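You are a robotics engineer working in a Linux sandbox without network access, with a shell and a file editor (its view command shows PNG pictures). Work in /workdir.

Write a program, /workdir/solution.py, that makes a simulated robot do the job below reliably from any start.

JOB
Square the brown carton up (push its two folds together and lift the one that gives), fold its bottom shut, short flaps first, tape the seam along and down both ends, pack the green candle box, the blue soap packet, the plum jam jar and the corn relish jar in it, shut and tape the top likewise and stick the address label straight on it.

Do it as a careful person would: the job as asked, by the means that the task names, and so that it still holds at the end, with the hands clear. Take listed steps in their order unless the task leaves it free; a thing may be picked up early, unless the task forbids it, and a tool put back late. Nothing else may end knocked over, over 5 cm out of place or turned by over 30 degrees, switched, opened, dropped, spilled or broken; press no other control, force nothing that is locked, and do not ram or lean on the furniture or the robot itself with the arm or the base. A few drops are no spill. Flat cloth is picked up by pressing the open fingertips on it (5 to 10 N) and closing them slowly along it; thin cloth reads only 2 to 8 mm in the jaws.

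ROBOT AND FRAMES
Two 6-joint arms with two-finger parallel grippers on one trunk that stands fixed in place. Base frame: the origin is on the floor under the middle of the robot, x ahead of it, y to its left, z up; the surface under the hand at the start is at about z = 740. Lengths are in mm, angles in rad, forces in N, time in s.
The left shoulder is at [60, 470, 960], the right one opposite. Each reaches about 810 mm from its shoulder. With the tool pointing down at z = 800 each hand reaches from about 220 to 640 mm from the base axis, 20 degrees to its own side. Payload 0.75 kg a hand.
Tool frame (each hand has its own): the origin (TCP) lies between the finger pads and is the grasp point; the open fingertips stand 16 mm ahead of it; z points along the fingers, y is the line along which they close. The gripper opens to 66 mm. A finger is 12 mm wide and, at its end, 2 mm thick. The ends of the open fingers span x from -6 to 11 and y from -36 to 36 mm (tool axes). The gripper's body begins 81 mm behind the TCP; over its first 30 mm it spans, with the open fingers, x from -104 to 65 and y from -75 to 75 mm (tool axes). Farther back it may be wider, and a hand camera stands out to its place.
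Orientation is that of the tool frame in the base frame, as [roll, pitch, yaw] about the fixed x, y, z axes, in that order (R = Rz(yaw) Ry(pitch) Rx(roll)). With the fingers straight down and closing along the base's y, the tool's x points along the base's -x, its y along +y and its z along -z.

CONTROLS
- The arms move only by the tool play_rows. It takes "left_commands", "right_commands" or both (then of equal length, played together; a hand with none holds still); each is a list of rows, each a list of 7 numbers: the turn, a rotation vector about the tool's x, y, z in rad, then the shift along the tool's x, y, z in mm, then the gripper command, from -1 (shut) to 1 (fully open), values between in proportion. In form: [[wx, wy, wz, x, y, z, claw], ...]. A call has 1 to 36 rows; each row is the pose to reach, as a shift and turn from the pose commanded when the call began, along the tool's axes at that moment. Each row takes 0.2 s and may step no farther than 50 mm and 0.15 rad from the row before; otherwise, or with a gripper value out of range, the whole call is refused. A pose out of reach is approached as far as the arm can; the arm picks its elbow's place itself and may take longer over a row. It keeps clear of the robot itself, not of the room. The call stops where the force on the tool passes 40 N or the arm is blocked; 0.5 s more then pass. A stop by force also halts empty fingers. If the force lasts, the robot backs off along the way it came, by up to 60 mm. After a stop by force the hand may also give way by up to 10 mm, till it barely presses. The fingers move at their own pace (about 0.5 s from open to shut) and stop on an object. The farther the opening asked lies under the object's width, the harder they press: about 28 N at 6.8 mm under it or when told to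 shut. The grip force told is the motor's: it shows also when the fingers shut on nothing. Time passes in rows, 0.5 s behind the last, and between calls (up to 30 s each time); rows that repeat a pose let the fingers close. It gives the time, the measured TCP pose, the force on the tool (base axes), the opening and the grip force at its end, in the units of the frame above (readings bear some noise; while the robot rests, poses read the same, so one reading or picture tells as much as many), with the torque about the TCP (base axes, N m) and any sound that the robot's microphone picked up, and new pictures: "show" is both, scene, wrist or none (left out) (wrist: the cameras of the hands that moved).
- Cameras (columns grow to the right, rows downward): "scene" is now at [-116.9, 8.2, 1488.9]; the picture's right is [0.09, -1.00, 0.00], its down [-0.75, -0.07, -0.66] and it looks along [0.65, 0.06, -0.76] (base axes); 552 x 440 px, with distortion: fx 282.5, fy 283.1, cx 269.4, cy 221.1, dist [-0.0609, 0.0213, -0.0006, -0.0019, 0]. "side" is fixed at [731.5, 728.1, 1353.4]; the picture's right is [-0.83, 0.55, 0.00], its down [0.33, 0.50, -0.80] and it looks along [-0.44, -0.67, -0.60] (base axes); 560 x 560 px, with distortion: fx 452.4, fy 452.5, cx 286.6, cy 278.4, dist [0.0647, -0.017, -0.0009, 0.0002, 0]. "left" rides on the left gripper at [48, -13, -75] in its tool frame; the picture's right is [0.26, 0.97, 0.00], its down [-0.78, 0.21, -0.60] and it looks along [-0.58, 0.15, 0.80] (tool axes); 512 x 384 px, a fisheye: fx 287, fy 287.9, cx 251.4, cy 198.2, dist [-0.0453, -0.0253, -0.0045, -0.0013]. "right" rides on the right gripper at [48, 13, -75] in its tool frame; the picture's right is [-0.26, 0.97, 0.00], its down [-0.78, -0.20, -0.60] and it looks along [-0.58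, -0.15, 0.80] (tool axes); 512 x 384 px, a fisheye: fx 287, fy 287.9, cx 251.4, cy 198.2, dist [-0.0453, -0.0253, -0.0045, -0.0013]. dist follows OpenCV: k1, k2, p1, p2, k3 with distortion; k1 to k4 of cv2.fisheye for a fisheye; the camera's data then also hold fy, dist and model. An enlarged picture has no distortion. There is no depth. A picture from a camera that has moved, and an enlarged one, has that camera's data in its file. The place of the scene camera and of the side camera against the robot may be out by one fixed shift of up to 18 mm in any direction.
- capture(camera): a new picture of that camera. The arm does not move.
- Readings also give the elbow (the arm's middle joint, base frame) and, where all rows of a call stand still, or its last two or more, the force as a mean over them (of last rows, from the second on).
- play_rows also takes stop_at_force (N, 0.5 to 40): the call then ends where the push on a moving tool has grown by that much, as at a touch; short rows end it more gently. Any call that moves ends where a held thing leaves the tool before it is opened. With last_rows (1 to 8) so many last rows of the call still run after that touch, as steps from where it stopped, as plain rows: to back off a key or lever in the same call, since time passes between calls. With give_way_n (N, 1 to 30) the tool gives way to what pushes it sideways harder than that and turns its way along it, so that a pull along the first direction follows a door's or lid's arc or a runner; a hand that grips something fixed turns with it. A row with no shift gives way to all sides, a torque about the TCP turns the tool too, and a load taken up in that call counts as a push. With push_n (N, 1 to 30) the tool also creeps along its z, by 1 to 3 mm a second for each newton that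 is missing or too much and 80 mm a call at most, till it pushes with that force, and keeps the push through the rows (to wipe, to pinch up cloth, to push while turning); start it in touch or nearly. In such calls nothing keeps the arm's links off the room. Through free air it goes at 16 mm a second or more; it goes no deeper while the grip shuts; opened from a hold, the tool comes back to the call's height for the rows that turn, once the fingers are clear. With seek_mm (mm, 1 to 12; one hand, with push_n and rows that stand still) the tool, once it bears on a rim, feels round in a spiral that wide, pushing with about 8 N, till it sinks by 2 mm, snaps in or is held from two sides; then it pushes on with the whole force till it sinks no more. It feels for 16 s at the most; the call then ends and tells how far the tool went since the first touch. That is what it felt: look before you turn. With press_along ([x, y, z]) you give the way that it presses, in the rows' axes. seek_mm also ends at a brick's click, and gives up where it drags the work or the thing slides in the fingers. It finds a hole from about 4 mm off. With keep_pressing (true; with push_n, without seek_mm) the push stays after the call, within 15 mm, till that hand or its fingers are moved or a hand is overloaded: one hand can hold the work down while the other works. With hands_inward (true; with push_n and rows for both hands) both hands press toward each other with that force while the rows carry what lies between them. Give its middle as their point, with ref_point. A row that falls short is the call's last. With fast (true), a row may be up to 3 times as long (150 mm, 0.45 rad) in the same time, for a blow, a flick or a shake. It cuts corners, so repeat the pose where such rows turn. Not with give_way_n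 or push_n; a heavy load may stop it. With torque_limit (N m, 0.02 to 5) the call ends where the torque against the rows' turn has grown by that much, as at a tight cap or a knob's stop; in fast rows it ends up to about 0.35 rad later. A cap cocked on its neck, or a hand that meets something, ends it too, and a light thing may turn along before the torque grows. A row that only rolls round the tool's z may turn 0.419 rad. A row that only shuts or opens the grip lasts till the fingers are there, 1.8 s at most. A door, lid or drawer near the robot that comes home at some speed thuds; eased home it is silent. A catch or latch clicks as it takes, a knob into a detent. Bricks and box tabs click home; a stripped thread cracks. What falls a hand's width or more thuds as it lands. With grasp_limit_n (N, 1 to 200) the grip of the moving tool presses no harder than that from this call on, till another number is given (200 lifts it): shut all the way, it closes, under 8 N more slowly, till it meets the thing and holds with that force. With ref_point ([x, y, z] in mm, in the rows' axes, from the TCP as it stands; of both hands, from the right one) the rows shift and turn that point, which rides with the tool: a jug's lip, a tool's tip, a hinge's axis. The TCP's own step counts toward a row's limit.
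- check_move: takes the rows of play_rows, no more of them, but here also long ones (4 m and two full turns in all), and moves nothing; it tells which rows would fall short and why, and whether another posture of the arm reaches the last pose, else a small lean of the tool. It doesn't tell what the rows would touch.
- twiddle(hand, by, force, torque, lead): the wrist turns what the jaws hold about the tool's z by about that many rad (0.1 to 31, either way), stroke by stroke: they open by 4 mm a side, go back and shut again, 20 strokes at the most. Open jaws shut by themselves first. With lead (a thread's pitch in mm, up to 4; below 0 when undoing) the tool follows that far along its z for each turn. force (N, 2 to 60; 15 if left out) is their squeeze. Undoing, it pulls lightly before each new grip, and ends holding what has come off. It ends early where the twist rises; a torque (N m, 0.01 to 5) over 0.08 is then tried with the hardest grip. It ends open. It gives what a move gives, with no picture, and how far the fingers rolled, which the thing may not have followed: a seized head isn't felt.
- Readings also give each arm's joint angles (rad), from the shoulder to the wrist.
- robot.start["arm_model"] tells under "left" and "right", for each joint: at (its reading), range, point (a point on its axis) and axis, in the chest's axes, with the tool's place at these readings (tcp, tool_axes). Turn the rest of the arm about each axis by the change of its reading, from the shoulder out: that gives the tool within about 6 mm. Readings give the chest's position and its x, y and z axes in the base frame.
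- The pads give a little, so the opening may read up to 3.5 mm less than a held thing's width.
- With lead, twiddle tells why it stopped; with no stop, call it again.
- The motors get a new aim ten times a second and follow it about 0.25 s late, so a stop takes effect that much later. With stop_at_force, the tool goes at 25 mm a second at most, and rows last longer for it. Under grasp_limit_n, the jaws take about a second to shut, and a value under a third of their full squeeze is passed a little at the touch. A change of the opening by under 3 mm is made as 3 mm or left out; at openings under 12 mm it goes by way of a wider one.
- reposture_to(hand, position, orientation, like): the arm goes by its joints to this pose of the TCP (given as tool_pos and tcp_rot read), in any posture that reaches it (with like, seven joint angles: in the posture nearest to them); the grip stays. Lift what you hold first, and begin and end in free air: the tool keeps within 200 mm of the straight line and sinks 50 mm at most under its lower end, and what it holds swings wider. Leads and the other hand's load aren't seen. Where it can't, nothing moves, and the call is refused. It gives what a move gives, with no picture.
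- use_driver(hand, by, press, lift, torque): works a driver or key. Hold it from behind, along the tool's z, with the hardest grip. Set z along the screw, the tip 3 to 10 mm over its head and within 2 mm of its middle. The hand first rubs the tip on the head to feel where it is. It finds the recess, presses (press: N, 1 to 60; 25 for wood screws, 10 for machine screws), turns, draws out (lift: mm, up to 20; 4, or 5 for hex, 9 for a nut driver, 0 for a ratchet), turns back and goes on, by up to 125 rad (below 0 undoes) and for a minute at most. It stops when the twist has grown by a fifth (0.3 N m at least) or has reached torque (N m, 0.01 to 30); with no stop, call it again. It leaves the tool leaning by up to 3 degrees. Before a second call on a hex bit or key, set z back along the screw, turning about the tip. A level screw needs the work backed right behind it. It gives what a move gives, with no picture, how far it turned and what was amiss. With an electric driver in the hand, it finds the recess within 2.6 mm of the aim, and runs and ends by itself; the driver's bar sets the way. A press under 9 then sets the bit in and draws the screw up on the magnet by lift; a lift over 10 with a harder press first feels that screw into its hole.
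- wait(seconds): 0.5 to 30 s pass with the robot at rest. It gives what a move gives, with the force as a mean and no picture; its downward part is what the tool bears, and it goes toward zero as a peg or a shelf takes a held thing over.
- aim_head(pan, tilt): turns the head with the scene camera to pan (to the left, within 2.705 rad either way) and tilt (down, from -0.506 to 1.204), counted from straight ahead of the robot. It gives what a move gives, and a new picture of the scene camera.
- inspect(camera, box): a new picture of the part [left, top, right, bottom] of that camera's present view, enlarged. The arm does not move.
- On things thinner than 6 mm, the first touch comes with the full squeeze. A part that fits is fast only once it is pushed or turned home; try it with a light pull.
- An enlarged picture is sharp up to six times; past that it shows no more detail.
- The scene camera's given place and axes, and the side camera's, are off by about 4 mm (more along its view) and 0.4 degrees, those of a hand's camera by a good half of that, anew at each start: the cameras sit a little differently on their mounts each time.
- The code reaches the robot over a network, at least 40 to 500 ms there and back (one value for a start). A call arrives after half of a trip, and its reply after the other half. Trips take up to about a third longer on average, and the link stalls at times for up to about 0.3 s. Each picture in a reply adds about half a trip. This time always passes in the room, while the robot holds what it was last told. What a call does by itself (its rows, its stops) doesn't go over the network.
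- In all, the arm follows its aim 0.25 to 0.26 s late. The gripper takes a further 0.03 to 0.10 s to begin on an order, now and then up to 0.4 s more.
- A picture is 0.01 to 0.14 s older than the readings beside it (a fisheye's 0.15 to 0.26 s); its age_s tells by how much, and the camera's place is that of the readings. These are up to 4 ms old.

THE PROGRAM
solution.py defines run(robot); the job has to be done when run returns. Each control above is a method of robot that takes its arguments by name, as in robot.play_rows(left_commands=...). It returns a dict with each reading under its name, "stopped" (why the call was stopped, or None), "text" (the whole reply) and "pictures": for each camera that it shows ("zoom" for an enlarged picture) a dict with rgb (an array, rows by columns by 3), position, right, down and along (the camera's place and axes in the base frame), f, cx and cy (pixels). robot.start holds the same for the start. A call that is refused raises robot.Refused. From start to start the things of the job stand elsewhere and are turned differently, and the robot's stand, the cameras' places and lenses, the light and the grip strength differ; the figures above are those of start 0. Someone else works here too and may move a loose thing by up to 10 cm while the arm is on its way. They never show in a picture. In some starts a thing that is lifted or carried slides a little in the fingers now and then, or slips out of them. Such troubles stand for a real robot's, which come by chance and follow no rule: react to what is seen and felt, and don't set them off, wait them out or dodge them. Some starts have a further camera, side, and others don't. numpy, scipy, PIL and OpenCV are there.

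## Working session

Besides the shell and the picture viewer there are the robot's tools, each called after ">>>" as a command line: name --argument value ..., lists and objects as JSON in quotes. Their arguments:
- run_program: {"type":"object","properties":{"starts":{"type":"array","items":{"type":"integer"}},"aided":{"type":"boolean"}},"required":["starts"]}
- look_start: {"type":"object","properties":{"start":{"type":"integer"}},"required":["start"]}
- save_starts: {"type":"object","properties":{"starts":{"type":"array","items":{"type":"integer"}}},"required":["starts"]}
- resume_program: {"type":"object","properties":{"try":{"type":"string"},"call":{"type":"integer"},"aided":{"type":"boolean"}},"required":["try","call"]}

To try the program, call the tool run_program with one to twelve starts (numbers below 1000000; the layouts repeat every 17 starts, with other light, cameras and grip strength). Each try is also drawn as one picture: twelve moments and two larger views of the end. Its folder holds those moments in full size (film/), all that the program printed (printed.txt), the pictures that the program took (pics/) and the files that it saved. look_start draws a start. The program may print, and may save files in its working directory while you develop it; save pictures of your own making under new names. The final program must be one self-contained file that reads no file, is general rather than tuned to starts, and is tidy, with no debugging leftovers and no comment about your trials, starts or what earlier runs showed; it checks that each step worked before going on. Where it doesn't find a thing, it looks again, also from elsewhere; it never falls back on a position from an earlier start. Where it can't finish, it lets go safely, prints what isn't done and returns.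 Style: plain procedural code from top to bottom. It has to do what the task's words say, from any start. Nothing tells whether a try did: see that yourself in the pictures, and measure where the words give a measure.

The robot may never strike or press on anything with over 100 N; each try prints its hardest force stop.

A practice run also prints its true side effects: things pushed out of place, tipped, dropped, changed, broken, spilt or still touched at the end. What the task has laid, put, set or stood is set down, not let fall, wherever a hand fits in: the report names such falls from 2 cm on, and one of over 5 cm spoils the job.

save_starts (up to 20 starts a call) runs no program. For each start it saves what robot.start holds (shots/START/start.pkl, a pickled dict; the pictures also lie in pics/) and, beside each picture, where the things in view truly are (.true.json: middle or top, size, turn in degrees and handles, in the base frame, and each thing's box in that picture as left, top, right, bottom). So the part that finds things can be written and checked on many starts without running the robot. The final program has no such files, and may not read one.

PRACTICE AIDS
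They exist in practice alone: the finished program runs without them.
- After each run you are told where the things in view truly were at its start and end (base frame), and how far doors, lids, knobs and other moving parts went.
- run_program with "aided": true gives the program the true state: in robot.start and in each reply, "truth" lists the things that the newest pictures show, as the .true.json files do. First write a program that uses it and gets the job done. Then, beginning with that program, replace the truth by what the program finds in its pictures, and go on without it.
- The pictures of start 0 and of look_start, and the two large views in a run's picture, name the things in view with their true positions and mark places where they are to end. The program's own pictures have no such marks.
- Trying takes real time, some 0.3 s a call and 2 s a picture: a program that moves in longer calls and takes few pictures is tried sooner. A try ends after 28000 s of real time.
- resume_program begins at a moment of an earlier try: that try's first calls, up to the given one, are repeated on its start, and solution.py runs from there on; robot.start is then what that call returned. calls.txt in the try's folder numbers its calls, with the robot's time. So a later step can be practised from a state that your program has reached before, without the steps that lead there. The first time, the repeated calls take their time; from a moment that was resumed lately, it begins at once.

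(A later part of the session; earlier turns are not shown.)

```bash
cd /workdir && ls && wc -l *.py
```

```text
core.py
dev.py
dry.py
dry_more.py
fallback_101.py
final.py
final_solution.py
lib2.py
look1.py
mk.py
model.py
old
pics
runs
shots
sight.py
solution.py
stages.txt
start0
tmp
vis.py
work1.py
work2.py
work3.py
work4.py
work5.py
   557 core.py
   120 dev.py
    68 dry.py
     0 dry_more.py
  2281 fallback_101.py
    24 final.py
  2281 final_solution.py
   324 lib2.py
   246 look1.py
    17 mk.py
    58 model.py
   253 sight.py
  2487 solution.py
    26 vis.py
   460 work1.py
   319 work2.py
   218 work3.py
   128 work4.py
   126 work5.py
  9993 total
```

```bash
cd /workdir && cat work3.py work5.py
```

```text
# --------------------------------------------------- turning over and packing

FLOOR = 2 * CARD + TABLE - RIM['upright']
# Where each good goes: a, b, height over the floor, its tilt as it is let go, the hand's pitch.
PLACES = {'green candle box': (38, -56, 0, 20, 0), 'blue soap packet': (38, -55, 40, 16, 0),
          'plum jam jar': (68, 20, 0, 0, 12), 'corn relish jar': (0, 20, 0, 0, -15)}


def flipping_keys(hand, aside, yaw, way, lead, swing, flip):
    """Two fingertips on one long wall roll the carton over; shut tips (way=0) are its pivot.

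    The tips hold on card only where they meet it nearly square.
    """
    start, first = WORLD['box']['middle'], yaw_of(WORLD['box']['u'])
    keys = []
    for share, angle, height in ((0, 0, 110), (0, 0, 145), (1, 0, 165), (1, 12, 175), (1, 28, 188), (1, 50, 190),
                                 (1, 70, 186), (1, 90, 178), (1, 110, 170), (1, 130, 163), (1, 150, 150),
                                 (1, 168, 128), (1, 183, 104), (1, 183, 72)):
        out = heading(first + share * (yaw - first) + 90 * SIDE[hand])
        point = start + share * (WORLD['station'] + aside * Y - start) + (SHORT / 2 + 3) * out + height * Z
        roll = way * (angle + lead)
        along, slant = turn(out, roll) @ np.cross(out, Z), 12 * cosd(roll) + swing * sind(roll)
        slant += 6 * cosd(roll) * (height < 100)
        keys.append(tips_at(point, axes(-turn(along, slant) @ out, flip * along), OPEN * abs(way)))
    return [shifted(keys[0], SIDE[hand] * out * box_axes()[1]) for out in (35, 8)] + keys


def turning_keys(side, yaw, swing, flip):
    off, lean = yaw_of(WORLD['box']['u']) - yaw, 50 if WORLD['box']['state'] == 'standing' else 66
    R, way = slanting(swing - 90 * side, lean, flip), 85 * np.radians(abs(off) + 2)
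    return [tips_at(at(85 * side * np.sign(off), side * (SHORT / 2 + 9 + b), c), R, 0)
            for b, c in ((55, 10), (15, -22), (-way, -22), (55, -5))]


def turn_to(yaw):
    """Push the long walls near opposite ends."""
    keys = approach({h: lambda h=h: [turning_keys(SIDE[h], yaw, swing, flip) for swing in (0, -20) for flip in (1, -1)]
                     for h in HANDS}, look_at_carton)
    play({h: k[1:] for h, k in keys.items()}, step=7)
    set_box(u=heading(yaw))
    look_at_carton()


def turn_over():
    def options(hand, *place):
        ways = [(way, lead, swing) for lead in (15, 32) for swing in (6, -6) for way in (1, -1)]
        return [flipping_keys(hand, *place, *way, flip) for way in (ways if hand == 'right' else [(0, 0, 0)])
                for flip in (1, -1)]

    plan = max([(aside, yaw) for aside in (0, 25, 50) for yaw in (24, 12, 0)],
               key=lambda plan: sum(rate(h, options(h, *plan))[0] for h in HANDS))
    log('   option', plan)
    keys = approach({h: lambda h=h: options(h, *plan) for h in HANDS}, look_at_carton)
    n = box_axes()[1]
    inward = {h: -SIDE[h] * n for h in HANDS}
    play({h: k[1:2] for h, k in keys.items()}, step=15)
    before = {h: lag(h, inward[h]) for h in HANDS}
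    for _ in range(8):
        play({h: [shifted(aim(h), 4 * inward[h])] for h in HANDS})
        if sum(lag(h, inward[h]) - before[h] for h in HANDS) > 7 or DRY:
            break
    else:
        raise Trouble('the carton is not between the hands')
    fix = {h: n * ((pose(h)[0] - k[2][0]) @ n) for h, k in keys.items()}
    for h in HANDS:
        ARM[h]['force'] = 8 * inward[h]
    play({h: [shifted(k[2], fix[h])] * 2 for h, k in keys.items()})
    log(fix); note('clamped')
    for a, b in ((3, 4), (4, 10), (10, 16)):
        across = unit((keys['left'][b - 1][0] - keys['right'][b - 1][0]) * [1, 1, 0])
        for h in HANDS:
            inward[h] = -SIDE[h] * across
            ARM[h]['force'] = 8 * inward[h]
        play({h: [shifted(key, fix[h]) for key in k[a:b]] for h, k in keys.items()}, step=8, bend=5)
        note(f'key {b}'); peek()
    set_box(state='upright', folds=[0, 0, 0, 0], wall=180 - WORLD['box']['wall'],
            middle=WORLD['station'] + plan[0] * Y, u=heading(plan[1]))
    ease(*HANDS)
    play({h: [shifted(aim(h), up * Z - out * inward[h]) for out, up in ((13, 0), (14, 0), (18, 60), (45, 85))]
          for h in HANDS}, step=10)


def spreading_keys(side, swing, flip):
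    """The shut fingers lay a long flap outward from inside; it springs half way back."""
    R = slanting(swing - 90 * side, 30, flip)
    keys = [tips_at(on_long_flap(side, 0, 62, fold) - side * box_axes()[1] * 9 * cosd(fold), R, 0)
            for fold in (22, 10, 0, -15, -30, -45, -60, -75, -82)]
    return [shifted(keys[0], 70 * Z), *keys, shifted(keys[-1], 110 * Z)]


def spread_flaps():
    keys = approach({h: lambda h=h: [spreading_keys(SIDE[h], swing, flip) for swing in (0, 25, -25) for flip in (1, -1)]
                     for h in HANDS}, look_at_carton, ('carton',))
    play({h: k[1:-1] for h, k in keys.items()}, step=9)
    note('spread'); peek()
    play({h: k[-1:] for h, k in keys.items()}, step=14)
    set_box(folds=[-40, 0, -40, 0])
    look_at_carton()
    park('right')


def grip_on(name, yaw, pitch):
    """The key that has a good between the open jaws, with the camera's side toward yaw."""
    centre, height = WORLD['things'][name][0], GOODS[name][2]
    return tips_at(centre + (height / 2 - 6 - 0.57 * height) * Z, leaning(heading(yaw), pitch), OPEN)


def grips_on(name, pitch):
    yaws = range(0, 360, 30) if 'jar' in name else WORLD['things'][name][1] + np.array([0, 180])
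    return [grip_on(name, yaw, pitch) for yaw in yaws]


def take(name, options):
    keys = grip(name, options, GOODS[name][1])
    position, R, _ = keys[1]
    centre, half, turned = WORLD['blocks'].pop(name)
    ARM['left']['load'] = np.array([[*R.T @ (centre + s * (half[0] - half[1]) * turned[:, 0] - position),
                                     np.hypot(half[1], half[2])] for s in (1, -1)])
    return keys


def let_go(opening):
    ARM['left']['load'] = WORLD['held'] = None
    jaws('left', opening)


def room_at(name, point, low_keys):
    """The room that a good at this point leaves to the carton, to the hand that packs it and to the left hand's keys."""
    half, turned = np.array(GOODS[name]) / 2, turn(Z, WORLD['things'][name][1])
    balls = hand_balls(0)
    station = block(WORLD['station'] + 14 * Y, [LONG + 80, SHORT + 84, 400], turn(Z, 39))
    spread = block(WORLD['station'] + 20 * Y, [LONG + 10, SHORT + 120, 400], turn(Z, 44))
    return min(distance_to_block(point, station) - half[0], distance_to_block(point, spread) - 42,
               *[(distance_to_block(p + balls[:, :3] @ R.T, (point, half, turned)) - balls[:, 3]).min()
                 for p, R, _ in low_keys])


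def free_place(name, low_keys):
    """The nearest place out of the way among the other things, and how high a good is lifted to it."""
    start, radius = WORLD['things'][name][0], np.hypot(*GOODS[name][:2]) / 2 - 8 * ('jar' in name)
    front = min(WORLD['things'][good][0][0] for good in GOODS)
    gun = WORLD['things']['red tape gun'][0]
    found = []
    for x in np.arange(max(front, 240), gun[0], 15):
        for y in np.arange(start[1], gun[1] + 160, 15):
            place = np.array([x, y, start[2]])
            room = np.min([distance_to_block(np.linspace(start, place, 12), other) - radius
                           for key, other in WORLD['blocks'].items() if key != name], 0)
            lift = 7 if room.min() >= min(12, room[0]) else 85
            cost = (np.linalg.norm(place - start) + lift + 20 * max(0, 35 - room_at(name, place, low_keys))
                    + 20 * max(0, 35 - room[-1]))
            found.append((cost, place, lift))
    return min(found, key=lambda f: f[0])[1:]


def clear_goods():
    """Set those goods aside that stand where the carton is made up."""
    low_keys = [flipping_keys('left', 15, yaw, 0, 0, 0, 1)[-1] for yaw in (24, 34)]
    if WORLD['box']['wall'] < 60:
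        low_keys += fold_path('left', [2], fold_ways()['left'])[1:3]
    for name in sorted(GOODS, key=lambda name: -WORLD['things'][name][0][1]):
        if room_at(name, WORLD['things'][name][0], low_keys) > 8:
            continue

        def options():
            place, lift = free_place(name, low_keys)
            way = place - WORLD['things'][name][0]
            return [[shifted(k, 70 * Z), k, shifted(k, lift * Z, 0), (k[0] + way + lift * Z, turn(Z, swing) @ k[1], 0),
                     (k[0] + way, turn(Z, swing) @ k[1], 0)]
                    for swing in (0, 50) for pitch in (0, 12, -12) for k in grips_on(name, pitch)]

        keys = take(name, options)
        centre, yaw = WORLD['things'][name]
        place = centre + keys[-1][0] - keys[1][0]
        log('   option: slide', name, centre[:2], place[:2], (keys[2][0] - keys[1][0])[2], [round(room_at(name, p, low_keys)) for p in (centre, place)])
        move('left', *keys[2:], step=12)
        let_go(OPEN)
        set_thing(name, [*place[:2], yaw + angle_between(keys[1][1], keys[-1][1])])
        nudge('left', 80 * Z)


def packing_keys(name, pitch, offset):
    """Boxes go in tilted, so that the hand keeps off the back flap."""
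    a, b, c, tilt, _ = PLACES[name]
    u = WORLD['box']['u']
    keys = []
    for inward, up, least in ((1, 185, 20), (1, 110, 10), (0.5, 50, 0), (0.3, 6, 0), (0, 0, 0)):
        R = turn(u, -max(tilt, least)) @ leaning(u, pitch)
        rise = GOODS[name][2] / 2 * cosd(tilt) + GOODS[name][1] / 2 * sind(tilt) + 4
        keys.append((at(a, b + inward * 1.6 * tilt, FLOOR + c + rise + up) + R @ offset, R, 0))
    return keys


def pack(name):
    """A box that lies close to the spread flaps may be taken with the hand leaning away."""
    close = 'jar' not in name and distance_to_block(WORLD['things'][name][0], WORLD['blocks']['carton']) < 70
    keys = take(name, lambda: [[shifted(k, 70 * Z), k, shifted(k, 110 * Z, 0)]
                               for more in (0, 18)[:1 + close] for k in grips_on(name, PLACES[name][4] + more)])
    pitch = np.degrees(np.arcsin(keys[1][1][2, 0]))
    note('gripped')
    offset = keys[1][1].T @ (keys[1][0] - WORLD['things'][name][0])
    move('left', keys[2], step=20)
    keys = approach({'left': lambda: [packing_keys(name, pitch, offset)]}, look_at_carton)['left']
    try:
        move('left', *keys[1:3], step=16)
        settle('left')
        move('left', *keys[3:], step=7)
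    except Trouble as trouble:
        print(f'{name}: {trouble}')
    note('placed'); peek()
    if (pose('left')[0] - keys[-1][0])[2] > (27 if gap('left') > 20 else 60):
        raise Trouble(f'the {name} has not gone into its place')
    let_go(min(OPEN, GOODS[name][1] + 14))
    withdraw('left', 35, step=10)
    move('left', *[shifted(k, 0, aim('left')[2]) for k in keys[1::-1]], step=20)
    see_goods()


# ------------------------------------------------------------ the whole job

def set_down():
    """Put what the left hand holds back where it was taken."""
    if not WORLD['held'] or gap('left') < 12:
        return
    name, keys = WORLD['held']
    if name in GOODS:
        nudge('left', max(0, keys[1][0][2] + 200 - aim('left')[0][2]) * Z)
        travel('left', choose('left', [keys[:2]])[1], 0)
        move('left', shifted(keys[1], Z, 0), step=12)
        let_go(keys[1][2])
    else:
        (a, b, c), (u, n) = where(pose('left')[0] + pose('left')[1] @ WORLD['hold'][0]), box_axes()
        nudge('left', (c < 3 and abs(a) > 110) * np.sign(a) * max(0, 150 - abs(a)) * u)
        nudge('left', (a > 130) * max(0, 130 - b) * n)
        nudge('left', max(0, 50 - c) * Z)
        put_gun_back()
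    set_thing(name, [*WORLD['things'][name][0][:2], WORLD['things'][name][1]])


def give_up_load():
    """What cannot be put back is lowered until something bears it."""
    if WORLD['held']:
        name, WORLD['held'], ARM['left']['load'] = WORLD['held'][0], None, None
        set_thing(name, [*WORLD['things'][name][0][:2], WORLD['things'][name][1]])
        if gap('left') > 12:
            feel({'left': -Z}, 400, 5)


def back_off(hand):
    if aim(hand)[2] == 0 and gap(hand) > 1:
        jaws(hand, min(OPEN, gap(hand) + 25))
    withdraw(hand, 30, step=10)
    nudge(hand, 50 * Z, step=15)


def stand_back():
    """After a mishap, stop pressing, let go and take the hands clear, as far as that can be done."""
    ease(*HANDS)
    for act, *arguments in ((back_off, 'right'), *[(set_down,)] * 3, (give_up_load,), (back_off, 'left'),
                            (park, 'right'), (park, 'left')):
        try:
            act(*arguments)
        except Trouble as trouble:
            print(trouble)


def look_again():
    """Find the carton, in any of the states that a mishap may have left it in, and the loose things."""
    yaws = range(-45, 46, 15)
    set_box(**likeliest(zoom(WORLD['blocks']['carton'][0], 400), [{}, *WORLD['doubts']], yaws))
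    look_at_carton(yaws, reach=200)
    look_at_goods()


def attempt(step, *arguments):
    """Each step can be begun again from what the cameras show."""
    WORLD['doubts'] = []
    for mishaps in range(6):
        try:
            if mishaps and 'station' in WORLD:
                look_again()
            return step(*arguments)
        except (Trouble, LINK['robot'].Refused) as trouble:
            print(f'{step.__name__}: {trouble}'); log_trouble(trouble)
            stand_back()
    raise Trouble('given up')


def seal():
    """Shut the long flaps and tape them, unless that is done; tape over what is left bare."""
    if WORLD['taped'] != WORLD['box']['state']:
        if WORLD['box']['folds'][0] < 0:
            shut_top()
        else:
            fold_long_flaps()
        tape_seam()
    for passes in range(3):
        bare = bare_places()
        if not bare.any():
            return look_at_goods()
        if bare.mean() > 0.6:
            WORLD['taped'] = None
        if passes == 2 or not WORLD['taped']:
            raise Trouble('the tape does not cover the seam and both ends')
        look_at_goods()
        hold_taped_seam()
        tape_seam()


def turn_top_up():
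    if bottom_is_up():
        set_box(state='standing', folds=[90, 92, 90, 92])
        clear_goods()
        if yaw_of(WORLD['box']['u']) > 39:
            turn_to(STATION_YAW)
        turn_over()
        if bottom_is_up():
            raise Trouble('the carton has not turned over')
    set_box(state='upright', folds=[0, 0, 0, 0])
    look_at_carton()


JOB = {'finding the things': [(survey,), (calibrate,)],
       'squaring the carton up': [(open_carton,)],
       'shutting and taping the bottom': [(fold_bottom_short_flaps,), (turn_for_taping,), (seal,)],
       'turning the carton over': [(turn_top_up,), (turn_for_taping,), (spread_flaps,)],
       **{f'packing the {name}': [(pack, name)] for name in PLACES},
       'shutting and taping the top': [(seal,)],
       'sticking the label on': [(lay_label,), (press_label,)]}


def run(robot):
    connect(robot)
    WORLD.update(blocks={}, things={}, held=None, taped=None)
    for done, steps in enumerate(JOB.values()):
        try:
            for step in steps:
                attempt(*step)
        except Trouble:
            print('Not done:', ', '.join(list(JOB)[done:]))
            return
    print('The carton is packed, taped and labelled.')
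```

```bash
cd /workdir && cat look1.py model.py
```

```text
# ------------------------------------------------------------------ looking

ERRORS = {'left': np.zeros(12), 'right': np.zeros(12), 'scene': np.zeros(6)}


def spin(degrees):
    return Rotation.from_rotvec(np.radians(degrees)).as_matrix()


def moved(picture, pivot, change):
    """The picture with its camera shifted by change[:3] and turned about a pivot by change[3:]."""
    R = spin(change[3:])
    return {**picture, 'position': pivot + change[:3] + R @ (picture['position'] - pivot),
            'axes': R @ picture['axes']}


def influences(hand, q):
    """How a hand's camera shifts and turns for a degree of each joint, and for errors of its mount."""
    position, R = forward(hand, q)
    columns = [10 * np.r_[p - position, np.degrees(rotvec(M @ R.T))]
               for p, M in (forward(hand, q + d) for d in np.radians(np.eye(6) / 10))]
    return np.c_[np.array(columns).T, np.kron(np.eye(2), R)]


def glance(hand):
    LINK['reply'] = LINK['robot'].wait(seconds=0.5)
    reply = LINK['robot'].capture(camera=hand)
    return moved(develop(reply, hand), reading(hand)[0], influences(hand, joints(hand)) @ ERRORS[hand])


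def zoom(point, half):
    """An enlarged picture from the head, half mm to either side of a point."""
    view = WORLD['view']
    size = view['size']
    reach = half * view['f'] / ((point - view['position']) @ view['axes'][:, 2]) * size / size[0]
    centre = np.clip(project(view, point), reach, size - 1 - reach)
    reply = LINK['robot'].inspect(camera='scene', box=[int(v) for v in (*centre - reach, *centre + reach)])
    picture = develop(reply, 'zoom')
    return moved(picture, picture['position'], ERRORS['scene'])


def viewing_postures(hand, point, direction, spread, distance):
    """Postures from which a hand's camera looks at a point, about along a direction."""
    rng, found = np.random.default_rng(1), []
    mount, view = np.array([48, -13 * SIDE[hand], -75]), axes([-0.58, 0.15 * SIDE[hand], 0.8], Y)
    for _ in range(600):
        ray = unit(direction + [*rng.normal(0, spread, 2), 0])
        R = axes(ray, rng.normal(size=3)) @ view.T
        position = point - distance * ray - R @ mount
        found += [q for q in postures(hand, position, R)
                  if position[0] > 250 and joint_margin(q) > 0.3 and q[4] > 0.4 and abs(q[3]) < 1.7 and q[2] > 0.7]
    if not found:
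        raise Trouble(f'the {hand} camera cannot be brought to see {point.round()}')
    room = clearance(hand, found, OPEN, ('arm',)).min(0)
    return np.array(found)[room >= min(50, np.median(room))]


def most_unlike(found, count):
    picked = [found[0]]
    while len(picked) < count:
        picked.append(found[np.argmax(np.min([np.linalg.norm((found - q) / found.std(0), axis=1) for q in picked], 0))])
    return sorted(picked, key=lambda q: q[5])


def camera_error(picture, pivot, parts, guess, doubt):
    """How the camera would have to be moved to see the carton where it was thought to be."""
    return fit(picture, evidence(picture, like_flat_card(picture)),
               lambda x: list((np.array(parts) - pivot - x[:3]) @ spin(x[3:]) + pivot),
               guess, [40, 40, 40, 6, 6, 6], [reach for reach in (40, 30, 20, 12, 8, 5, 4, 4) if reach <= doubt])


def solve_errors(views, parts):
    """Put what the cameras see down to the joints' offsets, the mounts and the carton's own place."""
    columns = {'left': slice(0, 12), 'right': slice(12, 24), 'scene': slice(24, 30)}
    spread = np.array([0.7, 0.2, 0.2, 2, 2, 2, 2, 2, 2, 0.3, 0.3, 0.3] * 2 + [8, 8, 8, 0.3, 0.3, 0.3, 50, 50, 5])
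    errors = np.zeros(33)
    for doubt in (40, 20, 8):
        normal, right, good = np.diag(spread**-2), np.zeros(33), []
        for camera, picture, pivot, influence in views:
            slopes = np.zeros((6, 33))
            slopes[:, columns[camera]] = influence
            slopes[:, 30:] = -np.c_[np.eye(6)[:, :2], np.r_[np.radians(np.cross(Z, pivot - WORLD['box']['middle'])), Z]]
            error, certainty, match = camera_error(picture, pivot, parts, slopes @ errors, doubt)
            if doubt == 8: log('   view', camera, error, error - slopes @ errors, round(match, 2))
            if match > 0.6:
                certainty = np.linalg.inv(np.linalg.inv(certainty) + np.diag([0.5, 0.5, 0.5, 0.15, 0.15, 0.15])**2)
                normal += slopes.T @ certainty @ slopes
                right += slopes.T @ certainty @ error
                good.append(camera)
        errors = np.linalg.solve(normal, right)
    if min(good.count(hand) for hand in HANDS) < 3:
        raise Trouble('the cameras do not agree on the carton')
    return {camera: errors[part] for camera, part in columns.items()}


def calibrate():
    """Each hand's camera and the head look at the flat carton, so that all three agree on places."""
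    middle, views = WORLD['box']['middle'], []
    for hand in HANDS:
        for q in most_unlike(viewing_postures(hand, middle, -Z, 0.4, 330), 5):
            travel(hand, q, OPEN)
            views.append((hand, glance(hand), reading(hand)[0], influences(hand, joints(hand))))
        park(hand)
    picture = look_at_carton()
    if np.linalg.norm(WORLD['box']['middle'] - middle) > 4:
        raise Trouble('the carton was moved')
    views.append(('scene', picture, picture['position'], np.eye(6)))
    ERRORS.update(solve_errors(views, carton_parts('lying', carton_guess())))
    for hand in HANDS:
        offset = ARM[hand]['offset'] = np.radians(ERRORS[hand][:6])
        q = ARM[hand]['q'] + offset
        ARM[hand].update(q=q, target=ARM[hand]['target'] + offset, aim=(*forward(hand, q), OPEN))
    look_at_carton()
    look_at_goods()
    look_at('address label')
    look_for(['leaflet'], WORLD['things']['leaflet'][0], 340)


def carton_guess(yaw=0, wall=0):
    box = WORLD['box']
    return np.r_[box['middle'], yaw_of(box['u']) + yaw, box['wall'] + wall, box['folds'],
                 [90 * (box['state'] == 'upright')] * 4]


def find_carton(picture, yaws, walls, reach):
    state, flat = WORLD['box']['state'], WORLD['box']['wall'] < 5 and walls == (0,)
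    upper, lower = {'lying': (1, 1), 'standing': (10, 4), 'upright': (12, 0.1)}[state]
    spread = [30, 30, 0.1 if state == 'lying' else 1, 10, 0.1 if flat else 2 if state == 'upright' else 10,
              *[upper] * 4, *[lower] * 4]
    signs = evidence(picture, like_flat_card(picture) if flat else like_card(picture))
    found = [locate(picture, signs, lambda x: carton_parts(state, x), [carton_guess(yaw, wall) for yaw in yaws],
                    spread, reach) for wall in walls]
    return max(found, key=lambda f: f[2])


def look_at_carton(yaws=(0, -12, 12), walls=(0,), reach=130):
    for half in (290, 380, 480):
        picture = zoom(WORLD['blocks']['carton'][0], half)
        x, match, _ = find_carton(picture, yaws, walls, reach)
        saw_carton(x, match)
        if match > 0.5:
            set_box(middle=x[:2], u=heading(x[3]), wall=x[4])
            return picture
        yaws, walls, reach = range(-48, 49, 12), (0, -20, 20), reach + 60
    raise Trouble('the carton is not to be seen')


def likeliest(picture, changes, yaws=(0,)):
    """Of some changes that may have come over the carton, the first, unless a picture speaks for another."""
    before, marks = WORLD['box'], []
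    for change in changes:
        WORLD['box'] = {**before, **change}
        marks.append(find_carton(picture, yaws, (0,), 30 * len(yaws))[2])
    WORLD['box'] = before
    log('   marks', np.round(marks))
    marks[0] += 0.08 * abs(marks[0])
    return changes[int(np.argmax(marks))]


def set_thing(name, x):
    centre, R = np.array([x[0], x[1], TABLE + LOOKS[name][1]]), turn(Z, x[2])
    WORLD['things'][name] = centre, x[2]
    if name == 'address label':
        WORLD['blocks']['feeder'] = block(centre + R @ [0, 14, -37], [120, 142, 78], R)
    elif name == 'leaflet':
        WORLD['blocks'][name] = block(centre + R @ turn(Y, -54) @ [0, 0, -30], [336, 426, 66], R @ turn(Y, -54))
    else:
        WORLD['blocks'][name] = block(centre, GOODS.get(name, (307, 125, 58)), R)


def find(picture, name, place, yaws, reach):
    """Look for a thing round a place in a picture, note it if it is there, and say how well it matches."""
    likeness = LOOKS[name][2](picture)
    signs = 2 * likeness - 1 if name == 'address label' else evidence(picture, likeness)
    if 'jar' in name:
        centre, yaw = WORLD['things']['red tape gun']
        signs = np.minimum(signs, 1 - silhouette(picture, thing_parts('red tape gun', [*centre[:2], yaw])))
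    x, match, _ = locate(picture, signs, lambda x: thing_parts(name, x), [(*place[:2], yaw) for yaw in yaws],
                         [30, 30, 0.1 if 'jar' in name else 15], reach)
    saw_thing(name, x, match)
    if name == 'address label':
        match -= 0.3  # the bare feeder has white on it too
    if match > 0.3:
        set_thing(name, x)
    return match


def turns_of(name, yaw):
    return [0] if 'jar' in name else yaw + np.arange(-80, 81, 16) / (1.6 if name in ('leaflet', 'address label') else 1)


def look_for(names, place, half, yaw=0):
    """Find things with the head camera, in ever wider views."""
    for wider in (1, 1.35, 1.8):
        picture = zoom(place, wider * half)
        names = [name for name in names if find(picture, name, place, turns_of(
            name, WORLD['things'].get(name, (place, yaw))[1]), 1.2 * wider * half) <= 0.3]
        if not names:
            return
    raise Trouble(f'the {names[0]} is not to be seen')


def look_at(name):
    look_for([name], WORLD['things'][name][0], 260 if name == 'red tape gun' else 180)


def look_at_goods():
    names = [name for name in ('red tape gun', *GOODS) if name in WORLD['blocks']]
    places = np.array([WORLD['things'][name][0] for name in names])
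    if names:
        look_for(names, (places.min(0) + places.max(0)) / 2, 300)


def look_from_hand(name):
    """Where the left hand's camera does not see a thing close by, the head looks for it."""
    centre, yaw = WORLD['things'][name]
    match = find(glance('left'), name, centre, [yaw], 30)
    if match < (0.3 if np.linalg.norm(WORLD['things'][name][0] - centre) < 12 else 0.6):
        set_thing(name, [*centre[:2], yaw])
        if WORLD.pop('confirmed', None) != name:
            park('left')
            look_at_goods()
            WORLD['confirmed'] = np.linalg.norm(WORLD['things'][name][0] - centre) < 8 and name


def choose_station():
    WORLD['station'] = np.array([np.clip(WORLD['box']['middle'][0] - 55, 365, 392), 5, TABLE])


def survey():
    """Find everything on the table."""
    WORLD.update(blocks={}, things={})
    CASTS.clear()
    park(*HANDS)
    view = develop(LINK['robot'].aim_head(pan=0.0, tilt=0.9), 'scene')
    WORLD['view'] = {key: view[key] for key in ('position', 'axes', 'f', 'middle', 'size')}
    set_box(state='lying', middle=on_plane(view, view['middle'] + [0, 20], TABLE), u=Y, wall=2.2, folds=[0, 0, 0, 0])
    look_at_carton(range(-30, 31, 15), reach=250)
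    look_at_carton()
    middle = WORLD['box']['middle']
    look_for(['red tape gun', *GOODS], middle + [60, 390, 0], 340, -90)
    look_for(['address label'], middle + [100, -300, 75], 260, -90)
    look_for(['leaflet'], middle + [360, 0, 130], 420)
    choose_station()


# --------------------------------------------------------------- the carton
# Carton axes: u runs along the long walls (away from the right arm), n across them
# (toward the left arm). A point (a, b, c) is counted from the middle of the upper opening.

LONG, SHORT, HIGH, FLAP, CARD = 240.0, 170.0, 101.0, 85.0, 3.5
RIM = {'standing': TABLE + FLAP + HIGH + 1, 'upright': TABLE + HIGH + 2}
GOODS = {'green candle box': (100, 40, 40), 'blue soap packet': (70, 45, 30),
         'plum jam jar': (52, 52, 67), 'corn relish jar': (52, 52, 67)}


def box_axes():
    u = WORLD['box']['u']
    return u, np.cross(Z, u)


def set_box(**changes):
    """Note how the carton is: its state, its middle on the table, u and the walls' angle."""
    box = WORLD.setdefault('box', {})
    box.update(changes)
    box['middle'] = np.r_[box['middle'][:2], TABLE]
    u, n = box_axes()
    length = LONG + SHORT * abs(cosd(box['wall'])) + 2 * CARD
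    width = SHORT * sind(box['wall']) + 2 * CARD
    if box['state'] == 'lying':
        size = np.array([length, HIGH + 2 * FLAP, width])
    else:
        folds = np.array(box['folds'])
        size = np.array([length, width - 2 * FLAP * min(0, *sind(folds)),
                         RIM[box['state']] - TABLE + FLAP * max(0, *cosd(folds))])
    WORLD['blocks']['carton'] = block(box['middle'] + Z * size[2] / 2, size, np.c_[u, n, Z])


def at(a, b, c):
    u, n = box_axes()
    return WORLD['box']['middle'] + a * u + b * n + (RIM[WORLD['box']['state']] - TABLE + c) * Z


def where(point):
    return np.array([*box_axes(), Z]) @ (point - at(0, 0, 0))


def on_long_flap(side, a, r, fold):
    """A point on a long flap's outer face, r from its crease; side=1 is the left arm's side."""
    return at(a, side * (SHORT / 2 + 1 - r * sind(fold) + 2 * cosd(fold)),
              r * cosd(fold) + 2 * sind(fold))


def on_short_flap(end, b, r, fold):
    """A point on a short flap's outer face, r from its crease; end=1 is the far end."""
    return at(end * (LONG / 2 - r * sind(fold) + 2 * cosd(fold)), b,
              r * cosd(fold) + 2 * sind(fold) - 4)


def slanting(azimuth, lean, flip):
    """Fingers down, their tips leaning the way that is turned from u toward n by azimuth."""
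    return leaning(turn(Z, azimuth) @ WORLD['box']['u'], lean, flip)
```

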